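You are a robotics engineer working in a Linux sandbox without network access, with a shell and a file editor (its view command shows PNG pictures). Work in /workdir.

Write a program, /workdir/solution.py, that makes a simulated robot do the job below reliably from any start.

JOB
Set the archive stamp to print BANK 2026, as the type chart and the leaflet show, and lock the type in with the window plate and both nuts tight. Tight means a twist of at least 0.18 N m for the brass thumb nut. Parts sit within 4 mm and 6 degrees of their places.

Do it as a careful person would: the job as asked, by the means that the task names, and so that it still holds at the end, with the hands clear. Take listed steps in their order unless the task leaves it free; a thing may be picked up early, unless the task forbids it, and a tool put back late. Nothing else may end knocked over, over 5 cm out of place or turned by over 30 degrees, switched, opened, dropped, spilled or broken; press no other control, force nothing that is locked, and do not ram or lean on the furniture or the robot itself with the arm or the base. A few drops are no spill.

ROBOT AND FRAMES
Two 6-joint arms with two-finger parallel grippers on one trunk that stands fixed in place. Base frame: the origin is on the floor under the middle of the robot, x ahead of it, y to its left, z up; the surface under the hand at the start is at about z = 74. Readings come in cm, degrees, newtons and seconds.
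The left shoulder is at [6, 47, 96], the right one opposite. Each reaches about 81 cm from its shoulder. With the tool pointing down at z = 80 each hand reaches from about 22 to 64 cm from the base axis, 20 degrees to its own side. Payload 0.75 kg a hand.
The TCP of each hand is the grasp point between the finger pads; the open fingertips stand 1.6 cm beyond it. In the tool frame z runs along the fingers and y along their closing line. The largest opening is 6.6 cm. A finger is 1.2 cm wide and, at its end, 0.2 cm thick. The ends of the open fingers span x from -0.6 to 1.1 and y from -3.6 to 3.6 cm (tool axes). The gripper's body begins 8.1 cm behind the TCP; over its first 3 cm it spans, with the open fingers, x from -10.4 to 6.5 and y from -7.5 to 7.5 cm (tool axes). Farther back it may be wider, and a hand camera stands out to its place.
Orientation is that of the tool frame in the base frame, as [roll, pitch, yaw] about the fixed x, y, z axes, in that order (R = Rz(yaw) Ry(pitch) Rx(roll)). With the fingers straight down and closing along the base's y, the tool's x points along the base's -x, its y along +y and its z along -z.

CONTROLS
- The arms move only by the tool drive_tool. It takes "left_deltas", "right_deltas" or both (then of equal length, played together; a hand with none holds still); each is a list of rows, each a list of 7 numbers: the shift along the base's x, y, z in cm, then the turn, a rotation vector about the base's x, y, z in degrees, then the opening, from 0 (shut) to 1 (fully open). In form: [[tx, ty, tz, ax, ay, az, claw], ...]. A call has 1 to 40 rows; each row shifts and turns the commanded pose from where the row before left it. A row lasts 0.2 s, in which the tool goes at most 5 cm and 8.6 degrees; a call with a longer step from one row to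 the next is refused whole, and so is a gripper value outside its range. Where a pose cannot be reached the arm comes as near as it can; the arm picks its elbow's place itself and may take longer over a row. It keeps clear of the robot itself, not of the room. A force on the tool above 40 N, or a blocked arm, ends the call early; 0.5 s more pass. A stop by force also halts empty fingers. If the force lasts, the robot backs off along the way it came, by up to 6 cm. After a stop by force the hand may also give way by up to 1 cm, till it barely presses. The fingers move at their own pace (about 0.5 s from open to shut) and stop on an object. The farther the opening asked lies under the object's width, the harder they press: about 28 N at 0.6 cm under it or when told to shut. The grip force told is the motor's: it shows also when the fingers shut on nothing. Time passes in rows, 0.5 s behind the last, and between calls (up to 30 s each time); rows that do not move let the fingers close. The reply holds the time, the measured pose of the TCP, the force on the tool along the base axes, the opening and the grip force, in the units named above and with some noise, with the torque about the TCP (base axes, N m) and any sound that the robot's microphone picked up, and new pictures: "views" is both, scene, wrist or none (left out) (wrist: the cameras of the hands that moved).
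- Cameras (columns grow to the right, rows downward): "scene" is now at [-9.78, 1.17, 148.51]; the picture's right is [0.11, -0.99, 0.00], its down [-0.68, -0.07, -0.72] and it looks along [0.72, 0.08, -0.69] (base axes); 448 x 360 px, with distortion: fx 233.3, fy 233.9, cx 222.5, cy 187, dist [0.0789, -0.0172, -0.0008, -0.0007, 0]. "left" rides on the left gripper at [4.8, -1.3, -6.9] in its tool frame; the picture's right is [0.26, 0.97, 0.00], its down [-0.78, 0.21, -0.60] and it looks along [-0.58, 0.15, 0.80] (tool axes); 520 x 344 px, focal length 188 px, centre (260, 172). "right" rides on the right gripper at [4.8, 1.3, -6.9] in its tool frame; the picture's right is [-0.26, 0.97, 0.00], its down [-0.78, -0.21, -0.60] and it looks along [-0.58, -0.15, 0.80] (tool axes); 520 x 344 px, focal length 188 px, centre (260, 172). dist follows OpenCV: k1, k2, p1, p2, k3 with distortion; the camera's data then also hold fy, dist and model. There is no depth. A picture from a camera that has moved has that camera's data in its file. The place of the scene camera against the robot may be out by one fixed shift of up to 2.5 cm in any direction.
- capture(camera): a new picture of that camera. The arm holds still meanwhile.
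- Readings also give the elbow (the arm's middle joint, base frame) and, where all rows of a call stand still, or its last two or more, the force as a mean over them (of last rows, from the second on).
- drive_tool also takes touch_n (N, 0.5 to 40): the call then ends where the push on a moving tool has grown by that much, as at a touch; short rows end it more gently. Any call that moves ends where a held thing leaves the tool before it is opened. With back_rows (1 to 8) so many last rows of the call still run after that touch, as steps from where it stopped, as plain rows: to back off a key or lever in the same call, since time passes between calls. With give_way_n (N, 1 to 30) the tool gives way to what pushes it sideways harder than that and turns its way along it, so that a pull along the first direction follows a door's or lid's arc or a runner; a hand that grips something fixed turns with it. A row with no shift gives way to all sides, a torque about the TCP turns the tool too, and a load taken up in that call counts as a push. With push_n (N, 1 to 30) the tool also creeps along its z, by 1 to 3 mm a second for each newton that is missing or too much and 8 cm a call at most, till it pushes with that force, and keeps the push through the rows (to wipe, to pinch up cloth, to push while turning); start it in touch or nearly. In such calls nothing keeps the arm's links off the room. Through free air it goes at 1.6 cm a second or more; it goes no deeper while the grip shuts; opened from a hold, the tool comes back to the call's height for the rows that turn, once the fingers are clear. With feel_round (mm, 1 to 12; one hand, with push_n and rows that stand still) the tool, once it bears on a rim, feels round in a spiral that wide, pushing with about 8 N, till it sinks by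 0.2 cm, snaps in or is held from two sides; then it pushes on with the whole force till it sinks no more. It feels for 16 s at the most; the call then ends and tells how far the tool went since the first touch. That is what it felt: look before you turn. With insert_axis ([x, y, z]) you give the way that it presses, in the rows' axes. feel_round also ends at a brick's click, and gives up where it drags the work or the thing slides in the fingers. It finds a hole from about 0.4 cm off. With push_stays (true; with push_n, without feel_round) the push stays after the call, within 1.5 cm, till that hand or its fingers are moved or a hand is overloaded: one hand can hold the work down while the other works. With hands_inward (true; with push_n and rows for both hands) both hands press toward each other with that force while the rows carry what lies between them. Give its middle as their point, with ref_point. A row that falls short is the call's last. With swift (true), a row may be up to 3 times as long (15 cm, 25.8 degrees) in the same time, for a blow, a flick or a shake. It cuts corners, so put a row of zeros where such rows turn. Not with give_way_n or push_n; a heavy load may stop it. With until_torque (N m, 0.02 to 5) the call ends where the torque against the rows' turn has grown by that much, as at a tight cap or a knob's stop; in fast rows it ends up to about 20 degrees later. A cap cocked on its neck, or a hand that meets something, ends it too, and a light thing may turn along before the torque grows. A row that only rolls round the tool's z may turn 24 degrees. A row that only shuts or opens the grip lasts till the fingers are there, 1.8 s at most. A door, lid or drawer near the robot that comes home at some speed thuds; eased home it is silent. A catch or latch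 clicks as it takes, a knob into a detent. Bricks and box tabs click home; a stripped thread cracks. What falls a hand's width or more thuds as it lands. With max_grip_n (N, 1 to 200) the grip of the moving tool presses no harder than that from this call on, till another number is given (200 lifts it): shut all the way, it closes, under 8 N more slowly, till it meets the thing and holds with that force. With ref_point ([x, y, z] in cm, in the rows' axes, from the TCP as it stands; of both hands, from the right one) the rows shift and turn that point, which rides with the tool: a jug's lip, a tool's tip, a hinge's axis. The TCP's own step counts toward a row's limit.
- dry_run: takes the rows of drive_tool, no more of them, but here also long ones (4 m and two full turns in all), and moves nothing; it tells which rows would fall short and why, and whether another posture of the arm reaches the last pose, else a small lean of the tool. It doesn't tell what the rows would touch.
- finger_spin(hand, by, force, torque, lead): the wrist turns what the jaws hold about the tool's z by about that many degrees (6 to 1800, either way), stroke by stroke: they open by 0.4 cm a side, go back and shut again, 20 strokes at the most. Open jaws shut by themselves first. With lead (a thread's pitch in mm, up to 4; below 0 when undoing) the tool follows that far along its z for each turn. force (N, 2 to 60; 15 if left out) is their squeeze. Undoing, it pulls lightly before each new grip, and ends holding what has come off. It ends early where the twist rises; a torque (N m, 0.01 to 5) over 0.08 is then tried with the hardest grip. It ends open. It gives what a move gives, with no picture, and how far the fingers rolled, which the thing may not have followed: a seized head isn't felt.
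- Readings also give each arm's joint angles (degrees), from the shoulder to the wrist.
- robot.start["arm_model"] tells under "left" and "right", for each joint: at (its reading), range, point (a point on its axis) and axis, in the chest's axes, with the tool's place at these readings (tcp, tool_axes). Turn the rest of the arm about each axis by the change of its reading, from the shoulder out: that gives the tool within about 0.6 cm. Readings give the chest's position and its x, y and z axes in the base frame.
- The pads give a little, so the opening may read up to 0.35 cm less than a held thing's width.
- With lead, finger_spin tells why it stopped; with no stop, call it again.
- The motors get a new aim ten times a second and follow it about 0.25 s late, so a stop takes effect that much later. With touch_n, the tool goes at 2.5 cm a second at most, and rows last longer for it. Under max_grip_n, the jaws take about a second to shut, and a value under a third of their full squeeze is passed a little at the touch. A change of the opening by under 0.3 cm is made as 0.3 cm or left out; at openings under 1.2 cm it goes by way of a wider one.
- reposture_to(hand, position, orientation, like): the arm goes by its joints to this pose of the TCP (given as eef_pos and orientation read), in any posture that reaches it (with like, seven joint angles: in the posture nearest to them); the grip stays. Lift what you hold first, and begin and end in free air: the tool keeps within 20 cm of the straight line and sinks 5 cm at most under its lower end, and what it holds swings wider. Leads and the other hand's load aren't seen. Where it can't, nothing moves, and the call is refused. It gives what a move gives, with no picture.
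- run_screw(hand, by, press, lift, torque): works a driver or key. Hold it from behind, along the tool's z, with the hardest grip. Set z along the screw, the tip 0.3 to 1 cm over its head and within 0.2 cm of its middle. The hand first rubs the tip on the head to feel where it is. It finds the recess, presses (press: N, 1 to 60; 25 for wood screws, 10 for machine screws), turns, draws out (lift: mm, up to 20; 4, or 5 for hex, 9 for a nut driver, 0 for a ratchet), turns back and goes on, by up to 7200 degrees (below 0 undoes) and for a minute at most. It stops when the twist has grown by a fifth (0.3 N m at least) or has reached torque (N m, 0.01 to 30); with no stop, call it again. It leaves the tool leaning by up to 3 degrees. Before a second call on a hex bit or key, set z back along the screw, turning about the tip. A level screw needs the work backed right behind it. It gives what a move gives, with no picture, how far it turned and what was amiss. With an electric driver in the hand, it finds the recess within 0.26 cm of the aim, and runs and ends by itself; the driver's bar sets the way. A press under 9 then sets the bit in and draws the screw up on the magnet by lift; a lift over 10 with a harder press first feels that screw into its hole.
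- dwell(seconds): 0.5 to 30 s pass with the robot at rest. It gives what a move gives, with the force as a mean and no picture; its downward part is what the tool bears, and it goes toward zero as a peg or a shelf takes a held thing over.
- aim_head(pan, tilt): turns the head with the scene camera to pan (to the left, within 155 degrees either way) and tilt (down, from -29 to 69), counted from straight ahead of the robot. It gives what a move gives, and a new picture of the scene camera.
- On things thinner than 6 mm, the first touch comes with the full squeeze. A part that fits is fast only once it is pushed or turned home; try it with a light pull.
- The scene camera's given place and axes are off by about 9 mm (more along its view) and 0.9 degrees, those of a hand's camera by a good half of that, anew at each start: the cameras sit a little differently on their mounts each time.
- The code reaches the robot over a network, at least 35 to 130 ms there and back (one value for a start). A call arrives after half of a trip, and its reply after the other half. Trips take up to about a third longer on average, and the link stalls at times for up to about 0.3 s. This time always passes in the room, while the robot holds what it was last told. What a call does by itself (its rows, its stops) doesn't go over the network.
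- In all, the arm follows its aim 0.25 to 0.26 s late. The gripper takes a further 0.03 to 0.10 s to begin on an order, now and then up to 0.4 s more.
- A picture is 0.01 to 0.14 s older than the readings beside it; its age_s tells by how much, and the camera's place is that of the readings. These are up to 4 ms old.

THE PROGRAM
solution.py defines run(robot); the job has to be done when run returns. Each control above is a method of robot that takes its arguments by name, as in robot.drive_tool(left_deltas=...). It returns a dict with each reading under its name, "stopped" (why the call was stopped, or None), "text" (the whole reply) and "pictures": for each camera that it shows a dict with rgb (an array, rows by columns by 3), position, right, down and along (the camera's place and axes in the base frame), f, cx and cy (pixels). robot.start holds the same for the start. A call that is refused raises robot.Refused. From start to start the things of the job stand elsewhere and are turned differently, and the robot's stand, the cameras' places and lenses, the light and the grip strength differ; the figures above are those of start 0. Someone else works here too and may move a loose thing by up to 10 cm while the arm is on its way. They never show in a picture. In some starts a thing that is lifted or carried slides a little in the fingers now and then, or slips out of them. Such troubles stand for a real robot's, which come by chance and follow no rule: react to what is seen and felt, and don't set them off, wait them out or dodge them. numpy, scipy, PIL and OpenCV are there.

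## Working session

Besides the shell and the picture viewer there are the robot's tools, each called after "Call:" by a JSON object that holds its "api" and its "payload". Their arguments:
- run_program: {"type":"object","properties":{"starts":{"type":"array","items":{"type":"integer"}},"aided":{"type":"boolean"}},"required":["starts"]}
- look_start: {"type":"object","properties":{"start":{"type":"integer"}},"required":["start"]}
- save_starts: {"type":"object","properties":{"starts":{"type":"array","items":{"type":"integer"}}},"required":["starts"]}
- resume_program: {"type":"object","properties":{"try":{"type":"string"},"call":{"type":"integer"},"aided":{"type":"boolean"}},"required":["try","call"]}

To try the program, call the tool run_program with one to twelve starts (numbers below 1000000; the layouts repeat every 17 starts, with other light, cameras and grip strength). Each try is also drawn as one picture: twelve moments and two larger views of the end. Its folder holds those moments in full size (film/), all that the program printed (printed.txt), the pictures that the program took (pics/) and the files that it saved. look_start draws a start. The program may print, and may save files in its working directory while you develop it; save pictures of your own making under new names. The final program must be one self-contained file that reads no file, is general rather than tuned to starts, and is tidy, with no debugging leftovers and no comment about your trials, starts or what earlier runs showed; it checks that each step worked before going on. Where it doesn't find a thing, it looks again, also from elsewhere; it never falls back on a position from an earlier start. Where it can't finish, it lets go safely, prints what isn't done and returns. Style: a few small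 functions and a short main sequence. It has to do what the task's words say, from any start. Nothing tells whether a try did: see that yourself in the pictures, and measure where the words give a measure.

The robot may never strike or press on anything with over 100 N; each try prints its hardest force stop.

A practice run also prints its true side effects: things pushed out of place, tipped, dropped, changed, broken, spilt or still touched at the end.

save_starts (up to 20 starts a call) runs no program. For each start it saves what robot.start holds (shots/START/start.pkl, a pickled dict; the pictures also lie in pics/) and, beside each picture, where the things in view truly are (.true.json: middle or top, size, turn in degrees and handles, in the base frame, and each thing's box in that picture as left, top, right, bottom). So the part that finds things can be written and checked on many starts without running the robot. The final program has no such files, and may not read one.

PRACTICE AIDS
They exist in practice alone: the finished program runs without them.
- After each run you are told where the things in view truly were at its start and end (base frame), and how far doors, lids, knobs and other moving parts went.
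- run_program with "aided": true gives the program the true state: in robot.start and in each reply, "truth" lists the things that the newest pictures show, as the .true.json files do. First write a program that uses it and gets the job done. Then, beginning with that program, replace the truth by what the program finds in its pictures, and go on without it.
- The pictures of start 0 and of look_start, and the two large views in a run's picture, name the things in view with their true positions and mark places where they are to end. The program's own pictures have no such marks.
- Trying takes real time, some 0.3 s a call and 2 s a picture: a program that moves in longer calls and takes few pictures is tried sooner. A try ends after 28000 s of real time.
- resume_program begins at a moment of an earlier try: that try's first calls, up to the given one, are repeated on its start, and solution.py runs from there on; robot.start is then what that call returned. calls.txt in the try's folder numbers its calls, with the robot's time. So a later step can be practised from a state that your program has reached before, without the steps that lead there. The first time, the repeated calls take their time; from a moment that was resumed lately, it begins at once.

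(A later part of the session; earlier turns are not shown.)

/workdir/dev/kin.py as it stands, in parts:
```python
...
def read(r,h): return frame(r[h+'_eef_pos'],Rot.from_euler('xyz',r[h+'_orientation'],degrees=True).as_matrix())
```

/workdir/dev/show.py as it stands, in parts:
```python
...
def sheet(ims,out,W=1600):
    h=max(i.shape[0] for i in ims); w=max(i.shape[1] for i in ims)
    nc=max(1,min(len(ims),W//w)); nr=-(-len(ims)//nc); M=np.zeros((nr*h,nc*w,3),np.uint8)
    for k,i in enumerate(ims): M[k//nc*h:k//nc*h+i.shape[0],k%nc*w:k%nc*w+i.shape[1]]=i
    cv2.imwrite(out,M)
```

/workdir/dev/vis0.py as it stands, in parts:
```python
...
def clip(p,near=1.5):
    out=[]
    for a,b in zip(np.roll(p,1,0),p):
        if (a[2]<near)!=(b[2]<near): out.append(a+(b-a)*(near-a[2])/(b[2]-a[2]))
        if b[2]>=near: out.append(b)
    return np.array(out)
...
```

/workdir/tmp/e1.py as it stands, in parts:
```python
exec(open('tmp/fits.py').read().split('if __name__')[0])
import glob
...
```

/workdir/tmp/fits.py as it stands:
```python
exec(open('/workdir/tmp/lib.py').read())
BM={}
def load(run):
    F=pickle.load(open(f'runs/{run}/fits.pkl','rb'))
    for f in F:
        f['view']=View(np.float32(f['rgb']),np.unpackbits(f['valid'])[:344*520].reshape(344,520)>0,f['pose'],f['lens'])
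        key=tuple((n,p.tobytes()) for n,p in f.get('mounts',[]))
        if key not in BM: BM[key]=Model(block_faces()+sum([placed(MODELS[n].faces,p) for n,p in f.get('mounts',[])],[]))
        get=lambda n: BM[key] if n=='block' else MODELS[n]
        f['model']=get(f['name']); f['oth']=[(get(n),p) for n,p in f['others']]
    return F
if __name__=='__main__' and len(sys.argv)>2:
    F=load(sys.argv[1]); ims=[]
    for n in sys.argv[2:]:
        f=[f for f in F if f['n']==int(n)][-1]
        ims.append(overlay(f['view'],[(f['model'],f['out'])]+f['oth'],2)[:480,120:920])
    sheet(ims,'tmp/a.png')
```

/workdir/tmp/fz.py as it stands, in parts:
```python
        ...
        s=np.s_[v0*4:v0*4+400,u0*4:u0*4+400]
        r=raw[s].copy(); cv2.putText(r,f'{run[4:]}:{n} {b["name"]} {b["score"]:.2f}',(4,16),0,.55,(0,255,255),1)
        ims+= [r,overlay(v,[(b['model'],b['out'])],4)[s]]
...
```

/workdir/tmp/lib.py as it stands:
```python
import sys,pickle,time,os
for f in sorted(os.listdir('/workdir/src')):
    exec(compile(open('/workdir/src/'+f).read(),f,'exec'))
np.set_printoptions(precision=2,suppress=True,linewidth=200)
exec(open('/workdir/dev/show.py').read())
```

Call:
{"api": "run_program", "payload": {"starts": [3,4,7,8,11]}}

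```text
start 3: the program ran to its end; ended at 495 s after 319 calls; force stops 0; side effects: none; picture: runs/043_start3/film.png
truly, at the start (base frame, cm): letter b type middle [48.1, 34.7, 75.3], turned -90.0 degrees; letter a type middle [31.5, -10.4, 75.3], turned -131.0 degrees; letter n type middle [38.9, 45.2, 75.3], turned -106.0 degrees; letter k type middle [61.0, -9.7, 75.3], turned -129.0 degrees; type spacer middle [52.4, 25.4, 75.0], turned -114.0 degrees; figure two type middle [42.2, -19.2, 75.3], turned -93.0 degrees; figure nought type middle [36.5, 26.4, 75.3], turned -108.0 degrees; figure two type middle [45.7, 41.0, 75.3], turned -108.0 degrees; figure six type middle [35.9, -0.7, 75.3], turned -98.0 degrees; window plate middle [59.9, 25.0, 75.5], turned -84.0 degrees; brass thumb nut middle [55.6, -4.7, 74.5], turned 80.0 degrees; brass thumb nut middle [62.4, -22.4, 74.5], turned 55.0 degrees; stamp block middle [45.0, 10.0, 76.6], turned -90.0 degrees; figure five type middle [43.0, 36.5, 75.3], turned -86.0 degrees; letter x type middle [49.0, -16.5, 75.3], turned -97.0 degrees; plate rest middle [59.9, 25.0, 74.6], turned -84.0 degrees
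truly, at the end (base frame, cm): letter b type middle [45.1, 3.8, 77.9], turned 28.0 degrees; letter a type middle [32.7, 0.3, 75.3], turned -87.0 degrees; letter n type middle [38.9, 45.2, 75.3], turned -106.0 degrees; letter k type middle [61.0, -9.7, 75.3], turned -129.0 degrees; type spacer middle [52.4, 25.4, 75.0], turned -114.0 degrees; figure two type middle [42.2, -19.2, 75.3], turned -93.0 degrees; figure nought type middle [36.5, 26.4, 75.3], turned -108.0 degrees; figure two type middle [45.7, 41.0, 75.3], turned -108.0 degrees; figure six type middle [36.7, -0.7, 75.3], turned -97.0 degrees; window plate middle [59.9, 25.0, 75.5], turned -84.0 degrees; brass thumb nut middle [55.6, -4.7, 74.5], turned 80.0 degrees; brass thumb nut middle [62.4, -22.4, 74.5], turned 55.0 degrees; figure five type middle [43.0, 36.5, 75.3], turned -86.0 degrees; letter x type middle [49.0, -16.5, 75.3], turned -97.0 degrees; plate rest middle [59.9, 25.0, 74.6], turned -84.0 degrees; stamp block middle [45.1, 9.9, 76.6], turned -90.0 degrees
[0.53 0.67 0.27]
  type [-0.80 0.70 0.07 10.00] [-0.15 0.75 0.18]
  type [-0.60 0.70 -0.25 0.00] [-0.14 0.70 0.02]
  type [0.00 -0.50 -0.10 0.00] [0.24 0.14 -0.01]
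  above -0.02
SET B 0.98 [-0.03 0.13 -0.02 0.02 0.36 -0.41]
Trouble: A is no longer where it was.
  type [0.40 0.70 1.10 10.00] [0.67 0.73 1.69]
  type [0.40 0.70 -0.25 10.00] [0.78 0.28 1.53]
  type [-0.80 0.70 1.33 10.00] [-0.45 0.60 1.54]
  type [-0.60 0.70 -0.25 0.00] [-0.09 0.45 1.39]
  type [0.00 -0.50 -0.10 0.00] [0.01 -0.99 1.28]
  above 1.25
Trouble: A does not go into the channel.
  type [0.40 0.70 1.10 10.00] [0.54 0.80 1.15]
  type [0.40 0.70 -0.25 10.00] [0.73 0.56 1.04]
  type [-0.80 0.70 0.84 10.00] [-0.49 0.53 1.01]
  type [-0.60 0.70 -0.25 0.00] [-0.20 0.45 0.91]
  type [0.00 -0.50 -0.10 0.00] [0.30 -0.39 0.90]
  above 0.85
Trouble: A does not go into the channel.
  type [0.40 0.70 1.10 10.00] [0.46 0.61 1.36]
  type [0.40 0.70 -0.25 10.00] [0.50 0.36 0.99]
  type [-0.80 0.70 0.79 10.00] [-0.67 0.54 0.95]
  type [-0.60 0.70 -0.25 0.00] [-0.53 0.41 0.87]
  type [0.00 -0.50 -0.10 0.00] [-0.05 -0.74 0.87]
  above 0.84
Trouble: A does not go into the channel.
  type [0.40 0.70 1.10 10.00] [0.73 0.56 1.76]
  type [0.40 0.70 -0.25 10.00] [0.86 0.21 1.65]
  type [-0.80 0.70 1.45 10.00] [-0.56 0.69 1.57]
  type [-0.60 0.70 -0.25 0.00] [-0.28 0.49 1.46]
  type [0.00 -0.50 -0.10 0.00] [0.09 -0.73 1.38]
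  above 1.35
Trouble: A does not go into the channel.
  type [0.40 0.70 1.10 10.00] [0.80 0.68 1.70]
  type [0.40 0.70 -0.25 10.00] [1.07 0.47 1.57]
  type [-0.80 0.70 1.37 10.00] [-0.54 0.70 1.53]
  type [-0.60 0.70 -0.25 0.00] [-0.45 0.59 1.42]
  type [0.00 -0.50 -0.10 0.00] [0.37 -0.37 1.42]
  above 1.40
Trouble: A does not go into the channel.
  type [0.40 0.70 1.10 10.00] [0.57 0.68 1.38]
  type [0.40 0.70 -0.25 10.00] [0.65 0.63 1.01]
  type [-0.80 0.70 0.81 10.00] [-0.58 0.71 1.18]
  type [-0.60 0.70 -0.25 0.00] [-0.40 0.74 0.88]
  type [0.00 -0.50 -0.10 0.00] [0.40 -0.25 0.89]
  above 0.87
Trouble: A does not go into the channel.
  type [0.40 0.70 1.10 10.00] [0.50 0.60 1.50]
  type [0.40 0.70 -0.25 10.00] [0.58 0.65 1.04]
  type [-0.80 0.70 0.84 10.00] [-0.68 0.66 1.28]
  type [-0.60 0.70 -0.25 0.00] [-0.52 0.72 0.88]
  type [0.00 -0.50 -0.10 0.00] [0.27 -0.33 0.94]
  above 0.90
Trouble: A does not go into the channel.
Not done: setting A, setting N, setting K, setting spacer, setting 2, setting 0, setting 2, setting 6, the plate, the right nut, the left nut.
cpu 55 s, pictures 94

start 4: the program ran to its end; ended at 1996 s after 1075 calls; force stops 0; side effects: none; picture: runs/043_start4/film.png
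truly, at the start (base frame, cm): letter b type middle [37.3, 27.4, 75.3], turned -61.0 degrees; letter a type middle [35.0, -12.7, 75.3], turned -122.0 degrees; letter n type middle [30.8, 43.5, 75.3], turned -87.0 degrees; letter k type middle [40.1, -12.1, 75.3], turned -94.0 degrees; type spacer middle [30.4, 20.6, 75.0], turned -122.0 degrees; figure two type middle [56.4, -4.0, 75.3], turned -111.0 degrees; figure nought type middle [53.3, 21.3, 75.3], turned -91.0 degrees; figure two type middle [51.6, 36.3, 75.3], turned -60.0 degrees; figure six type middle [54.1, -10.1, 75.3], turned -101.0 degrees; window plate middle [60.1, 33.8, 75.5], turned -91.0 degrees; brass thumb nut middle [61.6, -5.4, 74.5], turned 65.0 degrees; brass thumb nut middle [58.3, -17.9, 74.5], turned 117.0 degrees; figure five type middle [43.0, 36.5, 75.3], turned -86.0 degrees; letter x type middle [49.0, -16.5, 75.3], turned -97.0 degrees; stamp block middle [45.0, 10.0, 76.6], turned -90.0 degrees; plate rest middle [60.1, 33.8, 74.6], turned -91.0 degrees
truly, at the end (base frame, cm): letter b type middle [45.1, 3.6, 78.3], turned -92.0 degrees; letter a type middle [45.1, 5.5, 78.3], turned -92.0 degrees; letter n type middle [45.1, 7.4, 78.3], turned -92.0 degrees; letter k type middle [45.1, 9.2, 78.3], turned -91.0 degrees; figure two type middle [45.0, 15.1, 78.3], turned -91.0 degrees; figure nought type middle [45.0, 13.5, 78.3], turned -91.0 degrees; figure two type middle [45.0, 11.9, 78.3], turned -91.0 degrees; figure six type middle [45.0, 16.6, 78.3], turned -91.0 degrees; window plate middle [45.1, 10.2, 78.0], turned -90.0 degrees; brass thumb nut middle [39.4, -1.7, 74.5], turned 123.0 degrees; brass thumb nut middle [45.1, -1.2, 78.8], turned -92.0 degrees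; figure five type middle [43.0, 36.5, 75.3], turned -86.0 degrees; plate rest middle [60.1, 33.8, 74.6], turned -91.0 degrees; letter x type middle [49.0, -16.5, 75.3], turned -97.0 degrees; stamp block middle [45.1, 10.1, 76.6], turned -90.0 degrees
lse 158.1338789890027 0 0.08 20.0
  nut 0.69 [0.02 -0.06 0.01] [-0.12 -0.11 -0.16] 2.49
  stroke False 158.19069425812853 0 0.02 19.7
  nut 0.68 [-0.01 0.09 0.01] [-0.10 -0.02 0.04] 2.49
  stroke False 158.2823856382865 0 0.06 20.4
  nut 0.68 [0.02 -0.07 0.00] [0.17 0.13 0.32] 2.49
  stroke False 158.28791043565218 0 0.03 20.0
  nut 0.68 [-0.10 -0.08 -0.00] [-0.01 0.04 0.04] 2.46
  stroke False 158.30361363151346 0 0.03 19.7
  nut 0.69 [-0.08 -0.04 -0.01] [-0.06 -0.04 0.03] 2.49
  stroke False 158.677440640236 0 0.01 20.1
  nut 0.73 [0.11 0.05 0.03] [0.04 0.04 -0.10] 2.49
  stroke False 158.32419491348546 0 0.03 20.5
  nut 0.72 [0.05 -0.07 0.01] [-0.02 -0.04 -0.14] 2.49
  stroke False 158.28202317666643 0 0.05 19.5
  nut 0.71 [-0.07 0.02 0.00] [0.01 0.04 0.03] 2.49
  stroke False 158.63545526037936 0 -0.01 20.1
  nut 0.70 [0.08 0.03 -0.01] [0.05 0.04 0.01] 2.46
  stroke False 158.42637110760094 0 -0.05 19.8
  nut 0.70 [-0.03 -0.05 0.01] [0.01 -0.03 -0.03] 2.49
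  stroke False 158.58871202155862 0 0.05 19.9
  nut 0.69 [0.00 0.04 -0.02] [-0.05 -0.03 -0.05] 2.46
  stroke False 158.35473102077654 0 -0.01 19.9
Trouble: the nut does not get tight.
  brass 4.0899854
  nut 0.67 [0.07 -0.21 0.04] [0.01 0.00 0.18] 2.49
  stroke False 158.57537321331054 0.014255592542184559 -0.02 20.5
  nut 0.70 [-0.03 -0.02 0.03] [0.01 0.00 0.11] 2.49
  stroke False 158.69306816283967 0.0 0.01 19.9
  nut 0.70 [0.03 0.05 0.04] [-0.01 0.06 0.13] 2.43
  stroke False 159.12760931211287 0.0 0.04 19.9
  nut 0.71 [0.03 -0.02 0.02] [0.03 0.05 0.08] 2.49
  stroke False 159.10498263333605 0.0 -0.01 20.1
  nut 0.71 [0.03 0.00 0.01] [0.18 0.13 0.38] 2.49
  stroke False 159.36966583269734 0.0 0.0 19.7
  nut 0.67 [-0.01 0.03 -0.01] [0.05 -0.01 -0.12] 2.46
  stroke False 159.4163742345294 0.0 0.02 20.3
  nut 0.71 [0.00 0.08 -0.00] [0.01 -0.07 -0.20] 2.49
  stroke False 159.3254169999221 0.0 0.0 19.6
  nut 0.72 [0.01 0.05 -0.03] [0.12 0.08 -0.11] 2.49
  stroke False 158.96147701119258 0.0 -0.01 19.9
  nut 0.71 [-0.01 0.01 -0.00] [-0.08 -0.02 -0.17] 2.46
  stroke False 159.06243346759524 0.0 0.03 20.2
  nut 0.70 [0.01 -0.00 -0.00] [-0.05 -0.06 -0.00] 2.49
  stroke False 159.25929294705494 0.0 0.0 19.6
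  nut 0.70 [-0.03 0.00 0.01] [-0.04 -0.04 -0.07] 2.49
  stroke False 159.13601747409587 0.0 0.03 19.8
  nut 0.71 [0.00 -0.02 0.00] [-0.08 -0.10 -0.03] 2.49
  stroke False 158.9421957134906 0.0 -0.03 20.2
Trouble: the nut does not get tight.
Not done: the right nut, the left nut.
cpu 137 s, pictures 298

start 7: the program ran to its end; ended at 1084 s after 658 calls; force stops 0; side effects: none; picture: runs/043_start7/film.png
truly, at the start (base frame, cm): letter b type middle [39.1, 40.7, 75.3], turned -72.0 degrees; letter a type middle [42.2, -10.6, 75.3], turned -83.0 degrees; letter n type middle [32.8, 29.9, 75.3], turned -63.0 degrees; letter k type middle [49.2, -26.7, 75.3], turned -117.0 degrees; type spacer middle [38.5, 30.4, 75.0], turned -59.0 degrees; figure two type middle [34.1, -16.9, 75.3], turned -113.0 degrees; figure nought type middle [53.3, 23.2, 75.3], turned -76.0 degrees; figure two type middle [52.2, 34.4, 75.3], turned -66.0 degrees; figure six type middle [50.0, -10.0, 75.3], turned -100.0 degrees; window plate middle [60.7, 27.0, 75.5], turned -96.0 degrees; brass thumb nut middle [57.6, -1.7, 74.5], turned 114.0 degrees; brass thumb nut middle [56.7, -23.9, 74.5], turned 71.0 degrees; figure five type middle [43.0, 36.5, 75.3], turned -86.0 degrees; stamp block middle [45.0, 10.0, 76.6], turned -90.0 degrees; letter x type middle [49.0, -16.5, 75.3], turned -97.0 degrees; plate rest middle [60.7, 27.0, 74.6], turned -96.0 degrees
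truly, at the end (base frame, cm): letter n type middle [45.0, 7.2, 78.3], turned -90.0 degrees; letter k type middle [44.8, 9.0, 78.7], turned -90.0 degrees; figure two type middle [44.9, 15.0, 78.6], turned -91.0 degrees; figure nought type middle [44.9, 13.4, 78.6], turned -91.0 degrees; figure two type middle [44.9, 11.8, 78.7], turned -91.0 degrees; figure six type middle [44.9, 16.6, 78.6], turned -91.0 degrees; window plate middle [44.6, 11.7, 79.7], turned -91.0 degrees; brass thumb nut middle [57.6, -1.7, 74.5], turned 114.0 degrees; brass thumb nut middle [56.7, -23.9, 74.5], turned 71.0 degrees; figure five type middle [43.0, 36.5, 75.3], turned -86.0 degrees; letter x type middle [49.0, -16.5, 75.3], turned -97.0 degrees; plate rest middle [60.6, 27.0, 74.6], turned -96.0 degrees; stamp block middle [45.1, 10.1, 76.6], turned -90.0 degrees
9.00 -1.50] [0.25 0.37 2.34 -1.02 9.25 -0.14]
Trouble: the plate does not go over the type.
  plate [0.35 0.30 1.38 9.00 -1.50] [0.52 0.20 1.67 -1.43 8.75 0.36]
  plate [0.30 -0.55 1.45 9.00 -1.50] [0.52 -0.43 1.68 -1.23 8.84 0.37]
  plate [0.30 -0.32 1.45 9.00] [0.52 -0.44 1.67 -0.04 8.47 0.31]
  plate [-0.50 -0.32 1.45 9.00] [0.33 -0.26 1.73 -0.28 7.69 0.36]
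  plate [-0.35 -0.22 1.20] [0.09 -0.24 1.94 -0.48 -0.30 0.11]
  plate [-0.10 -0.12 0.90] [0.11 -0.24 1.92 -0.49 -0.50 0.10]
  plate [0.00 0.30 2.68] [0.06 0.23 2.54 0.03 0.07 -0.08]
  plate [0.35 0.30 2.48 9.00 -1.50] [0.29 0.21 2.39 -0.79 9.11 -0.09]
  plate [0.35 0.30 1.38 9.00 -1.50] [0.40 0.18 1.91 -1.20 8.94 -0.02]
  plate [0.30 -0.55 1.69 9.00 -1.50] [0.43 -0.45 1.71 -0.90 9.02 0.10]
  plate [0.30 -0.33 1.69 9.00] [0.42 -0.43 1.73 0.18 8.86 0.34]
  plate [-0.75 -0.33 1.69 9.00] [0.17 -0.14 2.14 -0.18 7.78 0.47]
  plate [-0.52 -0.23 1.44] [-0.15 -0.07 1.93 -0.29 -0.41 -0.10]
  plate [-0.10 -0.13 1.14] [-0.11 -0.30 1.86 -0.39 -0.41 -0.20]
  plate [-0.10 0.12 1.49] [-0.11 -0.31 1.86 -0.49 -0.40 -0.19]
  plate [-0.05 0.12 1.14] [-0.10 -0.31 1.84 -0.59 -0.30 -0.18]
  wiggled [-0.20 -0.25 1.65]
  plate [-0.10 0.12 1.49] [-0.22 -0.25 1.67 -0.69 -0.09 -0.47]
  plate [-0.05 0.12 1.14] [-0.21 -0.26 1.67 -0.58 0.00 -0.37]
  wiggled [-0.19 -0.26 1.66]
  plate [-0.10 -0.13 1.49] [-0.20 -0.27 1.67 -0.17 0.08 -0.27]
  plate [-0.05 -0.13 1.14] [-0.19 -0.29 1.67 0.03 0.07 -0.28]
  wiggled [-0.17 -0.32 1.65]
  plate [-0.10 0.37 1.49] [-0.26 -0.26 1.76 -0.58 -0.10 -0.27]
  plate [-0.05 0.37 1.14] [-0.25 -0.25 1.75 -0.79 -0.19 -0.47]
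  wiggled [-0.26 -0.24 1.65]
  plate [-0.10 0.12 1.49] [-0.26 -0.26 1.68 -0.48 -0.00 -0.37]
  plate [-0.05 0.12 1.14] [-0.24 -0.26 1.67 -0.48 -0.00 -0.37]
  wiggled [-0.22 -0.27 1.65]
  plate [-0.10 -0.38 1.49] [-0.25 -0.30 1.68 0.04 0.17 -0.08]
  plate [-0.05 -0.38 1.14] [-0.21 -0.32 1.68 0.23 -0.04 -0.19]
  wiggled [-0.20 -0.39 1.64]
  plate [-0.10 0.37 1.49] [-0.31 -0.26 1.80 -0.69 -0.39 -0.19]
  plate [-0.05 0.37 1.14] [-0.29 -0.25 1.77 -0.80 -0.39 -0.38]
  wiggled [-0.26 -0.21 1.65]
  plate [-0.10 -0.13 1.49] [-0.26 -0.25 1.68 -0.38 -0.01 -0.27]
  plate [-0.05 -0.13 1.14] [-0.23 -0.26 1.67 -0.27 0.09 -0.17]
  wiggled [-0.20 -0.30 1.65]
Trouble: the plate does not go down over the studs.
Trouble: plate was not found.
Trouble: plate is out of reach.
Trouble: plate was not found.
Trouble: plate was not found.
Not done: the plate, the right nut, the left nut.
cpu 102 s, pictures 168

start 8: the program ran to its end; ended at 990 s after 552 calls; force stops 1, the hardest at 40 N; side effects: none; picture: runs/043_start8/film.png
truly, at the start (base frame, cm): letter b type middle [36.9, 32.6, 75.3], turned -113.0 degrees; letter a type middle [31.8, -1.7, 75.3], turned -103.0 degrees; letter n type middle [30.4, 41.2, 75.3], turned -86.0 degrees; letter k type middle [41.0, -9.6, 75.3], turned -104.0 degrees; type spacer middle [34.0, 23.2, 75.0], turned -49.0 degrees; figure two type middle [39.8, -14.5, 75.3], turned -105.0 degrees; figure nought type middle [60.4, 17.9, 75.3], turned -51.0 degrees; figure two type middle [37.8, 38.3, 75.3], turned -70.0 degrees; figure six type middle [54.8, -4.1, 75.3], turned -120.0 degrees; window plate middle [57.2, 34.7, 75.5], turned -82.0 degrees; brass thumb nut middle [55.8, -12.6, 74.5], turned 75.0 degrees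; brass thumb nut middle [57.6, -22.0, 74.5], turned 108.0 degrees; figure five type middle [43.0, 36.5, 75.3], turned -86.0 degrees; plate rest middle [57.2, 34.7, 74.6], turned -82.0 degrees; stamp block middle [45.0, 10.0, 76.6], turned -90.0 degrees; leaflet middle [76.0, 38.5, 87.3], turned -85.0 degrees
truly, at the end (base frame, cm): letter b type middle [44.9, 3.4, 78.3], turned -90.0 degrees; letter a type middle [45.0, 5.2, 78.3], turned -90.0 degrees; letter n type middle [45.0, 7.1, 78.3], turned -90.0 degrees; letter k type middle [45.0, 9.0, 78.3], turned -90.0 degrees; figure two type middle [45.0, 14.8, 78.3], turned -90.0 degrees; figure nought type middle [45.0, 13.3, 78.3], turned -90.0 degrees; figure two type middle [45.0, 11.7, 78.3], turned -90.0 degrees; figure six type middle [45.0, 16.4, 78.3], turned -90.0 degrees; window plate middle [45.0, 9.9, 78.0], turned -90.0 degrees; brass thumb nut middle [45.1, 21.3, 78.7], turned -11.0 degrees; brass thumb nut middle [44.9, -1.3, 78.7], turned 141.0 degrees; figure five type middle [43.0, 36.5, 75.3], turned -86.0 degrees; plate rest middle [57.2, 34.7, 74.6], turned -82.0 degrees; letter x type middle [49.0, -16.5, 75.3], turned -97.0 degrees; stamp block middle [45.0, 10.0, 76.6], turned -90.0 degrees; leaflet middle [76.0, 38.5, 87.3], turned -85.0 degrees
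.06 0.21]
  brass 1.1326104
  land [0.00 0.00] [-0.07 0.02 -0.08]
   -> [-0.11 0.05 -0.13]
  land [0.00 0.00] [-0.20 -0.10 -0.11]
  land [0.00 0.00] [0.13 -0.05 -0.43]
   -> [0.15 -0.08 -0.50]
  play 0.036055512754634936
  turned 159.11407089197832 [0.14 -0.05 -0.57] [0.07 -0.06 -0.75]
  nut 0.82 [0.06 -0.07 0.06] [0.07 0.13 0.22] 2.46
  stroke False 159.37696506141776 0.5799999999999983 0.09 32.9
  nut 0.82 [-0.00 -0.04 0.04] [0.03 0.06 0.03] 2.49
  stroke False 159.2328625037761 0.49128417637182054 0.02 33.1
  nut 0.80 [0.04 0.01 0.02] [0.00 0.02 0.05] 2.46
  stroke False 159.04283726026358 0.4026083812318859 0.03 33.0
  nut 0.77 [-0.02 -0.01 0.02] [0.23 0.13 -0.06] 2.46
  stroke False 159.1606417106822 0.31398537088180944 0.06 33.3
  nut 0.74 [0.04 0.05 -0.02] [0.03 0.05 0.13] 2.49
  stroke False 159.46953618338412 0.2253296370732869 0.04 32.7
  nut 0.73 [0.05 0.02 -0.00] [-0.06 0.07 0.05] 2.49
  stroke False 159.54127184182724 0.1365880992445625 0.03 33.0
  nut 0.73 [0.06 -0.07 -0.00] [-0.02 -0.05 0.07] 2.49
  stroke True -85.14350877724814 0.047826634844057025 0.0 33.2
  nut 0.65 [-0.11 -0.06 -0.00] [0.03 0.05 0.02] 2.49
  nut 0.69 [-0.03 0.06 -0.00] [0.03 -0.09 0.03] 2.46
  tight 0.21 -43.76596323006927
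  brass 4.0200496
  NUT 0.01154085969913865
  brass 1.1819419
  land [0.00 0.00] [0.05 -0.10 -0.01]
   -> [-0.02 0.12 -0.43]
  play 0.05099019513593234
  turned 159.51491557381152 [-0.04 0.17 -0.56] [-0.01 0.11 -0.58]
  nut 0.76 [-0.16 0.06 0.02] [-0.13 0.01 -0.13] 2.46
  stroke False 158.9231434775661 0.5799999999999983 -0.01 32.5
  nut 0.77 [0.03 -0.00 0.01] [-0.12 -0.02 -0.11] 2.49
  stroke False 159.24429675915286 0.4914102379228922 0.02 32.4
  nut 0.76 [-0.02 -0.02 0.01] [-0.19 0.00 -0.13] 2.41
  stroke False 159.15845998206206 0.4027312666009095 -0.01 33.4
  nut 0.75 [0.01 -0.05 0.01] [-0.13 -0.05 -0.14] 2.46
  stroke False 158.87135802253115 0.31407613882811347 0.06 33.0
  nut 0.74 [0.01 -0.01 0.01] [-0.18 -0.00 -0.14] 2.46
  stroke False 159.48081399521098 0.2255007615996334 0.08 33.1
  nut 0.71 [0.01 -0.01 0.01] [-0.08 -0.09 -0.11] 2.41
  stroke False 159.21775193881732 0.1367560910454131 0.09 33.7
  nut 0.70 [0.03 0.01 0.01] [-0.09 -0.04 -0.11] 2.49
  stroke True -59.585355665121526 0.04808449328463382 0.07 33.0
  nut 0.71 [0.11 0.03 0.01] [0.05 0.03 -0.08] 2.41
  nut 0.73 [0.12 -0.05 0.00] [0.10 -0.05 -0.14] 2.44
  tight 0.21 -39.252750414151514
  brass 4.0535684
  NUT 0.12047310365878161
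The stamp is set and locked.
cpu 91 s, pictures 118

start 11: the program ran to its end; ended at 1008 s after 527 calls; force stops 0; side effects: none; picture: runs/043_start11/film.png
truly, at the start (base frame, cm): letter b type middle [48.1, 36.4, 75.3], turned -86.0 degrees; letter a type middle [29.6, 0.2, 75.3], turned -66.0 degrees; letter n type middle [34.2, 33.6, 75.3], turned -56.0 degrees; letter k type middle [58.2, -21.8, 75.3], turned -125.0 degrees; type spacer middle [40.0, 29.8, 75.0], turned -89.0 degrees; figure two type middle [34.7, -15.5, 75.3], turned -102.0 degrees; figure nought type middle [48.6, 32.5, 75.3], turned -95.0 degrees; figure two type middle [39.9, 46.5, 75.3], turned -118.0 degrees; figure six type middle [41.9, -9.0, 75.3], turned -102.0 degrees; window plate middle [56.7, 33.7, 75.5], turned -96.0 degrees; brass thumb nut middle [53.5, -3.9, 74.5], turned 110.0 degrees; brass thumb nut middle [67.7, -12.5, 74.5], turned 126.0 degrees; stamp block middle [45.0, 10.0, 76.6], turned -90.0 degrees; letter x type middle [49.0, -16.5, 75.3], turned -97.0 degrees; figure five type middle [43.0, 36.5, 75.3], turned -86.0 degrees; plate rest middle [56.7, 33.7, 74.6], turned -96.0 degrees
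truly, at the end (base frame, cm): letter b type middle [45.0, 3.4, 78.3], turned -90.0 degrees; letter a type middle [45.0, 5.2, 78.3], turned -90.0 degrees; letter n type middle [45.0, 7.1, 78.3], turned -90.0 degrees; letter k type middle [45.0, 9.0, 78.3], turned -90.0 degrees; figure two type middle [45.1, 14.8, 78.3], turned -91.0 degrees; figure nought type middle [45.0, 13.3, 78.3], turned -91.0 degrees; figure two type middle [45.0, 11.7, 78.3], turned -91.0 degrees; figure six type middle [45.1, 16.4, 78.3], turned -90.0 degrees; window plate middle [45.0, 9.9, 78.0], turned -90.0 degrees; brass thumb nut middle [44.9, -1.3, 78.7], turned 93.0 degrees; brass thumb nut middle [45.1, 21.3, 78.7], turned 45.0 degrees; figure five type middle [43.0, 36.5, 75.3], turned -86.0 degrees; plate rest middle [56.7, 33.7, 74.6], turned -96.0 degrees; letter x type middle [49.0, -16.5, 75.3], turned -97.0 degrees; stamp block middle [45.0, 10.0, 76.6], turned -90.0 degrees
0.04 -0.21 -0.07 0.20]
  wiggled [-0.21 0.04 -0.09]
SET plate 0.80 [0.01 0.08 0.06 -0.24 0.04 0.01]
  brass 1.136175
  land [0.00 0.00] [0.01 -0.08 -0.39]
   -> [0.01 -0.09 -0.40]
  play 0.031622776601685436
  turned 159.47046175516377 [-0.03 -0.10 -0.51] [0.03 -0.02 -0.69]
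  nut 0.82 [-0.13 -0.14 0.05] [-0.21 -0.12 -0.35] 2.45
  stroke False 159.6440155704796 0.5799999999999983 0.02 33.2
  nut 0.81 [0.06 -0.00 0.01] [0.03 0.01 0.03] 2.48
  stroke False 159.78289425800455 0.4912099956748648 0.02 33.1
  nut 0.78 [-0.01 -0.00 0.00] [-0.01 0.03 -0.05] 2.48
  stroke False 159.1855472825913 0.40238141393652427 -0.01 32.5
  nut 0.73 [0.02 -0.01 -0.01] [-0.02 -0.03 -0.10] 2.48
  stroke False 159.00245936105657 0.3137187619135773 0.0 33.2
  nut 0.72 [-0.06 0.00 0.00] [-0.07 -0.02 0.02] 2.48
  stroke False 159.69718828300265 0.2251069676466102 0.06 33.4
  nut 0.74 [0.17 0.02 0.00] [0.01 0.01 0.05] 2.48
  stroke False 159.31702015593032 0.13630219312355507 0.04 32.8
  nut 0.70 [0.01 0.09 -0.01] [-0.02 0.06 0.06] 2.41
  stroke True -105.47024037907615 0.04760302085801982 0.11 33.1
  nut 0.70 [-0.06 -0.04 -0.01] [-0.10 0.06 0.15] 2.43
  nut 0.72 [0.07 0.17 -0.00] [-0.07 0.22 -0.12] 2.44
  tight 0.21 -29.892155498325263
  brass 4.005885
  NUT -0.03880381464006177
  brass 1.130389
  land [0.00 0.00] [-0.00 -0.06 -0.23]
   -> [-0.01 -0.06 -0.26]
  play 0.036055512754640605
  turned 159.61739803828175 [-0.08 -0.06 -0.38] [-0.21 -0.07 -0.43]
  nut 0.79 [-0.26 -0.18 0.03] [-0.10 0.00 -0.15] 2.42
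  stroke False 159.22519398712296 0.5799999999999983 -0.01 32.5
  nut 0.78 [-0.01 -0.17 0.02] [-0.14 -0.07 -0.06] 2.45
  stroke False 159.4068439039611 0.4913263350035777 -0.01 32.7
  nut 0.75 [0.02 0.03 0.02] [-0.05 -0.10 -0.07] 2.48
  stroke False 159.16424215080872 0.4026022116969159 0.06 33.5
  nut 0.74 [0.02 0.02 0.01] [0.01 -0.14 -0.08] 2.43
  stroke False 159.20872068691492 0.3139454777661399 0.03 33.4
  nut 0.69 [0.03 -0.02 0.01] [-0.05 -0.10 -0.09] 2.48
  stroke False 159.05473949574352 0.22527638868643862 0.1 33.5
  nut 0.69 [-0.02 0.00 0.01] [-0.04 -0.12 -0.11] 2.48
  stroke False 159.33831821135766 0.1366500721598385 0.06 33.0
  nut 0.66 [-0.00 -0.02 0.01] [-0.02 -0.15 -0.12] 2.45
  stroke True -62.19734764683169 0.04794498376779188 0.13 32.3
  nut 0.69 [0.02 0.20 0.01] [0.07 0.12 -0.13] 2.48
  nut 0.72 [0.15 -0.05 0.01] [0.11 -0.00 -0.12] 2.48
  tight 0.21 -30.89499209856452
  brass 3.7922487
  NUT 0.17032142469982148
The stamp is set and locked.
cpu 87 s, pictures 116
```

```bash
cd /workdir && awk '/SET B/{f=1} f' runs/043_start3/dev.txt | grep -v "recognise" | sed 's/ sag.*//' | cut -c1-150 | head -32; grep -n "Trouble" runs/043_start3/dev.txt | head -5
```

```text
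[114] SET B 0.98 [-0.03 0.13 -0.02 0.02 0.36 -0.41]
[114] CHECKPOINT 1
[115]   l to [32.00 46.99 91.00] off [0.35 0.00 0.76 -0.12 -1.61 0.30] w 3.48
[116]   r to [32.83 -10.28 84.40] off [-0.02 -0.33 -0.48 -0.67 0.75 -0.17] w 3.79
[117]    fit A 0.94 [-0.01 -0.02 0.09 0.21 -5.02 -0.01]
[117]    error r [0.67 -0.53 -0.17 3.12 3.94 -0.01]
[118]   r to [32.39 -10.40 80.40] off [0.30 0.24 0.30 0.47 -0.25 -0.79] w 3.79
[119]   r to [32.39 -10.40 80.40] off [0.11 -0.03 -0.14 0.00 0.03 -0.04] w 3.79
[120]    fit A 0.93 [-0.30 0.27 0.25 0.96 0.76 0.60]
[120]    error r [0.68 -0.40 -0.41 1.89 3.99 -0.05]
[121]   r to [32.33 -10.00 76.90] off [-0.10 0.10 0.12 0.17 0.21 0.28] w 3.79
[122]   r to [32.33 -10.00 76.90] off [-0.06 -0.04 -0.03 -0.12 0.06 -0.11] w 3.79
[123]    grip 0 2.09
[124]   r to [32.32 -10.03 80.36] off [0.06 -0.02 -0.12 -0.07 -0.07 -0.10] w 2.09
[125]   r to [33.00 3.07 78.36] off [-0.03 -0.05 -0.09 -0.18 0.12 -0.07] w 2.09
[126]    fit A 0.90 [-0.02 -0.06 -0.09 -0.53 0.08 -0.05]
[127]   r to [33.01 3.10 76.45] off [-0.02 0.08 0.39 0.10 -0.00 -0.07] w 2.09
[129]    grip 3.8899999999999997 3.89
[130]   r to [33.08 3.09 80.86] off [0.07 -0.08 -0.63 -0.27 -0.11 0.42] w 3.89
[131]   r to [32.00 -47.01 91.00] off [-0.16 0.17 0.46 0.01 -1.02 0.15] w 3.89
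[132]   l to [32.98 2.98 84.40] off [-0.14 0.07 -0.36 0.44 0.26 -0.47] w 3.79
[133]    fit A 0.93 [-0.00 0.03 0.06 -0.69 -0.45 0.01]
[133]    error l [0.17 0.84 -0.42 -0.92 3.17 -0.15]
[134]   l to [32.49 2.87 80.40] off [-0.07 -0.02 -0.01 0.14 -0.02 -0.01] w 3.79
[135]    fit A 0.01 [0.03 -0.05 -0.14 -0.24 -0.27 0.36]
[135] Trouble: A is no longer where it was.
[136]    grip 5.1899999999999995 5.18
[137]   l to [32.38 2.89 84.25] off [-0.16 0.26 -0.47 0.32 0.18 0.08] w 5.18
[138]    grip 5.29 5.28
[139]   l to [32.00 46.99 91.00] off [0.25 0.05 0.59 -0.03 -0.73 -0.12] w 5.18
[140]   r to [24.00 -6.00 86.50] off [0.45 0.01 -0.21 0.08 0.29 -0.20] w 5.28
[142]   r to [33.00 -6.00 86.50] off [0.06 0.04 -0.13 -0.49 0.18 0.19] w 5.28
90:[46] Trouble: B was not found.
246:[135] Trouble: A is no longer where it was.
376:[200] Trouble: A does not go into the channel.
424:[228] Trouble: A does not go into the channel.
454:[240] Trouble: A does not go into the channel.
```

View /workdir/runs/043_start3/film.png

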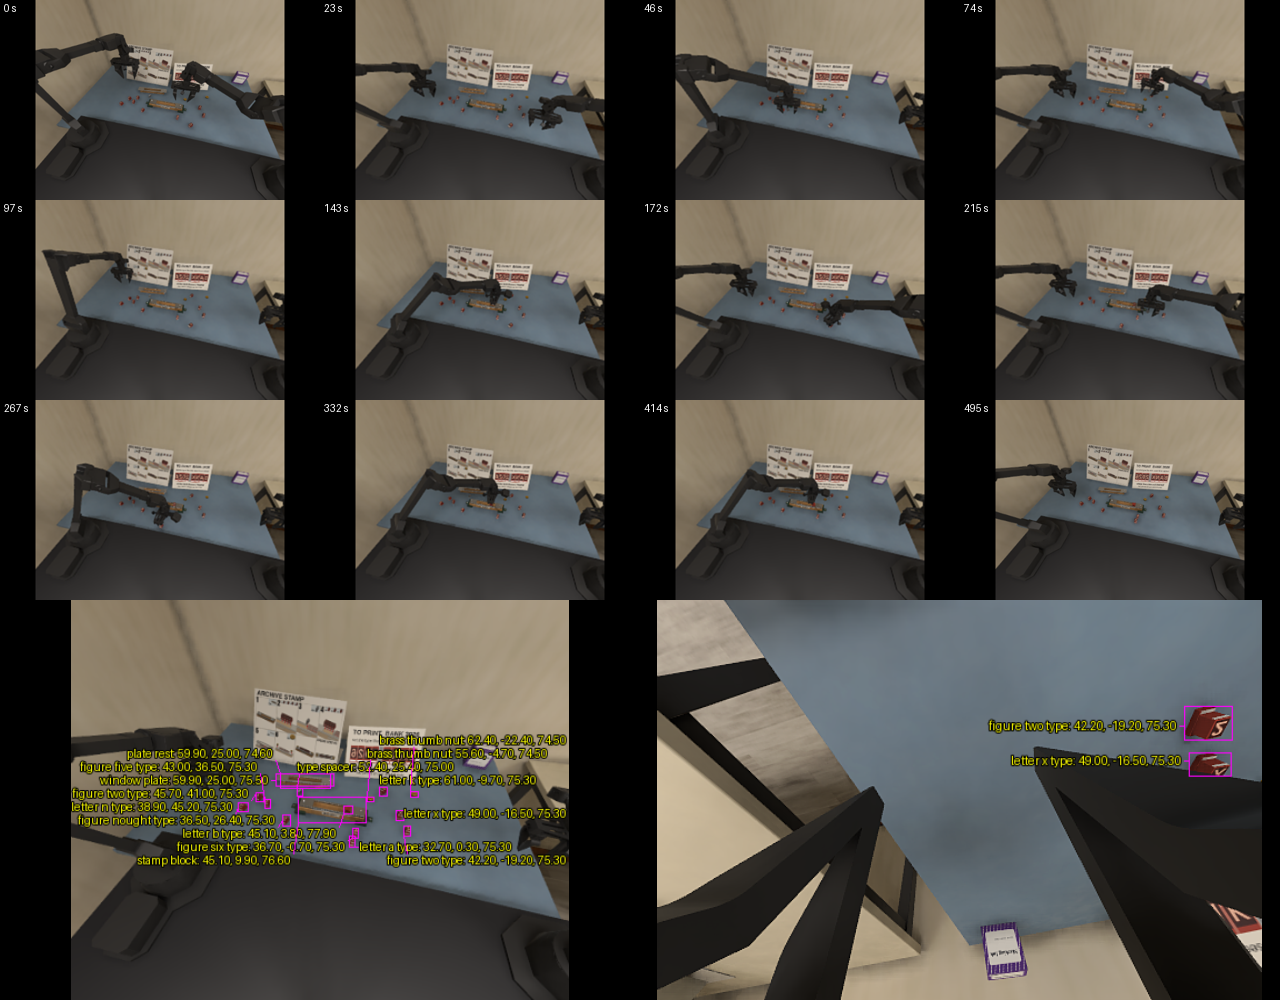

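```bash
cd /workdir && awk -F'[][]' '$2>=181 && $2<=200' runs/043_start3/dev.txt | grep -v "recognise" | sed 's/ sag.*//' | cut -c1-150; cat > tmp/fr.py <<'EOF'
exec(open('tmp/fits.py').read().split('if __name__')[0])
# RUN:n,n -> raw pictures only, small
ims=[]
for a in sys.argv[1:]:
    run,ns=a.split(':'); F=load(run)
    for n in ns.split(','):
        v=[f for f in F if f['n']==int(n)][0]['view']
        r=cv2.resize(np.clip(v.rgb*1.2,0,255).astype(np.uint8)[:280,100:420,::-1],None,fx=1.25,fy=1.25,interpolation=cv2.INTER_CUBIC).copy()
        cv2.putText(r,f'{run[4:]}:{n}',(4,16),0,.55,(0,255,255),1); ims.append(r)
sheet(ims,'tmp/a.png')
EOF
grep "fit block" runs/043_start3/dev.txt | head -8 | cut -c1-80
```

```text
[181]   l to [27.38 9.84 84.40] off [-0.01 -0.02 0.09 -0.42 -0.06 0.31] w 3.79
[182]    fit A 0.94 [-0.00 0.03 0.08 -0.34 -0.50 0.04]
[182]    error l [0.23 0.75 -0.50 -0.43 3.52 -0.14]
[183]   l to [26.50 9.66 80.40] off [-0.03 0.02 0.08 0.31 0.13 -0.29] w 3.79
[184]    fit A 0.93 [-0.03 -0.16 -0.10 -0.15 0.79 -0.29]
[184]    error l [0.14 0.77 -0.40 -0.57 2.73 -0.14]
[185]   l to [26.41 9.53 76.90] off [-0.01 0.07 -0.10 -0.12 -0.02 -0.08] w 3.79
[186]    grip 0 2.09
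[187]   l to [26.44 9.59 80.26] off [-0.03 0.03 -0.20 0.26 0.12 0.09] w 2.09
[188]   l to [45.22 3.31 83.58] off [-0.09 -0.01 -0.26 0.21 0.22 0.06] w 2.09
[189]    fit block 0.75 [0.08 -0.07 0.23 0.22 -0.98 -0.89]
[189]    fit block 0.75 [0.08 -0.07 0.23 0.22 -0.94 -0.90]
[189]    error l [0.33 0.86 -0.61 -0.74 3.71 0.75]
[189]    fit A 0.89 [-0.06 0.13 -0.07 -0.29 0.04 0.19]
[190]   l to [45.26 6.17 81.36] off [-0.05 0.00 0.40 -0.44 -0.32 0.05] w 2.09
[191]   l to [45.26 6.17 81.36] off [0.03 -0.10 0.37 0.07 -0.17 -0.09] w 2.09
[192]   l to [45.26 6.17 81.36] off [0.09 -0.18 0.32 -0.26 -0.44 -0.16] w 2.11
[193]   l to [45.26 6.17 81.36] off [0.10 -0.21 0.30 -0.37 -0.44 -0.26] w 2.11
[194]    fit block 0.58 [-0.14 -0.13 0.57 0.06 -0.55 -0.28]
[194]    fit block 0.58 [-0.14 -0.12 0.57 0.05 -0.53 -0.29]
[194]    fit block 0.30 [-0.46 0.01 0.48 0.02 0.21 -0.25]
[194]    fit block 0.69 [-0.14 -0.19 -0.03 0.06 -0.23 -0.26]
[194]    fit block 0.58 [-0.14 -0.12 0.57 0.05 -0.54 -0.29]
[194]    fit block 0.50 [0.34 0.03 0.08 0.12 -0.06 -0.14]
[194]    fit block 0.39 [0.60 0.01 -0.48 0.05 0.13 -0.46]
[194]    error l [0.53 1.04 -0.58 -0.79 3.94 1.01]
[194]    fit A 0.87 [-0.02 0.11 0.04 2.78 0.27 0.31]
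[195]   l to [45.27 6.19 81.13] off [0.25 0.04 0.59 -0.27 -0.29 0.38] w 2.11
[195]   type [0.40 0.70 1.10 10.00] [0.67 0.73 1.69]
[196]   l to [45.27 6.19 79.78] off [0.32 -0.37 1.77 -1.07 -1.11 0.31] w 2.14
[196]   type [0.40 0.70 -0.25 10.00] [0.78 0.28 1.53]
[197]   l to [44.07 6.27 81.36] off [0.33 -0.06 0.21 -0.76 -0.34 0.73] w 2.11
[197]   type [-0.80 0.70 1.33 10.00] [-0.45 0.60 1.54]
[198]   l to [44.78 6.22 79.55] off [0.47 -0.18 1.64 -1.30 -0.82 0.52] w 2.11
[198]   type [-0.60 0.70 -0.25 0.00] [-0.09 0.45 1.39]
[199]   l to [45.29 4.98 79.70] off [-0.01 -0.43 1.38 -1.18 -0.53 0.38] w 2.11
[199]   type [0.00 -0.50 -0.10 0.00] [0.01 -0.99 1.28]
[200]   l to [45.31 5.18 79.30] off [-0.02 -0.75 1.75 -1.81 -0.78 0.35] w 2.11
[200]   above 1.25
[200] Trouble: A does not go into the channel.
[46]    fit block 0.74 [0.18 -0.20 0.12 2.22 -2.76 -0.00]
[99]    fit block 0.75 [0.51 -0.51 0.19 -0.06 -0.72 -0.16]
[99]    fit block 0.75 [0.51 -0.51 0.19 -0.06 -0.73 -0.16]
[104]    fit block 0.41 [-0.12 -0.00 0.09 0.09 -0.43 -0.54]
[104]    fit block 0.40 [-0.12 0.01 0.15 0.17 -0.44 -0.61]
[104]    fit block 0.68 [-0.17 -0.03 -0.07 -0.32 -0.56 -0.27]
[104]    fit block 0.68 [-0.17 -0.01 -0.07 -0.36 -0.57 -0.29]
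[104]    fit block 0.33 [-0.09 -0.06 0.33 0.23 0.01 -1.08]
```

```bash
cd /workdir && python tmp/fr.py 043_start3:104,114,189,194; awk -F'[][]' '$2>=104 && $2<=116' runs/043_start3/dev.txt | grep -v "recognise\|fit " | sed 's/ sag.*//' | cut -c1-150
```

```text
[104]    error l [0.35 0.96 -0.52 -1.56 2.53 0.40]
[105]   l to [45.12 4.29 81.18] off [0.12 0.12 -0.32 0.02 0.33 0.07] w 2.09
[105]   type [0.40 0.70 1.10 10.00] [0.50 0.82 0.78]
[106]   l to [45.12 4.29 79.83] off [0.13 -0.01 0.52 -0.42 -0.13 0.20] w 2.09
[106]   type [0.40 0.70 -0.25 10.00] [0.53 0.67 0.27]
[107]   l to [43.92 4.38 80.15] off [0.61 0.07 0.10 -0.47 -0.83 0.23] w 2.09
[107]   type [-0.80 0.70 0.07 10.00] [-0.15 0.75 0.18]
[108]   l to [44.64 4.33 79.60] off [0.42 0.02 0.27 -0.41 -0.84 -0.00] w 2.09
[108]   type [-0.60 0.70 -0.25 0.00] [-0.14 0.70 0.02]
[109]   l to [45.15 3.09 79.75] off [0.25 0.59 0.08 0.89 0.28 0.31] w 2.09
[109]   type [0.00 -0.50 -0.10 0.00] [0.24 0.14 -0.01]
[110]   l to [45.16 3.29 79.35] off [0.23 0.39 0.47 0.47 -0.09 0.34] w 2.09
[110]   above -0.02
[112]    grip 3.4899999999999998 3.48
[113]   l to [45.47 3.76 83.90] off [0.09 0.08 -0.58 0.18 0.07 -0.51] w 3.48
[114]    error l [0.10 0.96 -0.36 -1.64 2.78 -0.18]
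[114] SET B 0.98 [-0.03 0.13 -0.02 0.02 0.36 -0.41]
[114] CHECKPOINT 1
[115]   l to [32.00 46.99 91.00] off [0.35 0.00 0.76 -0.12 -1.61 0.30] w 3.48
[116]   r to [32.83 -10.28 84.40] off [-0.02 -0.33 -0.48 -0.67 0.75 -0.17] w 3.79
```

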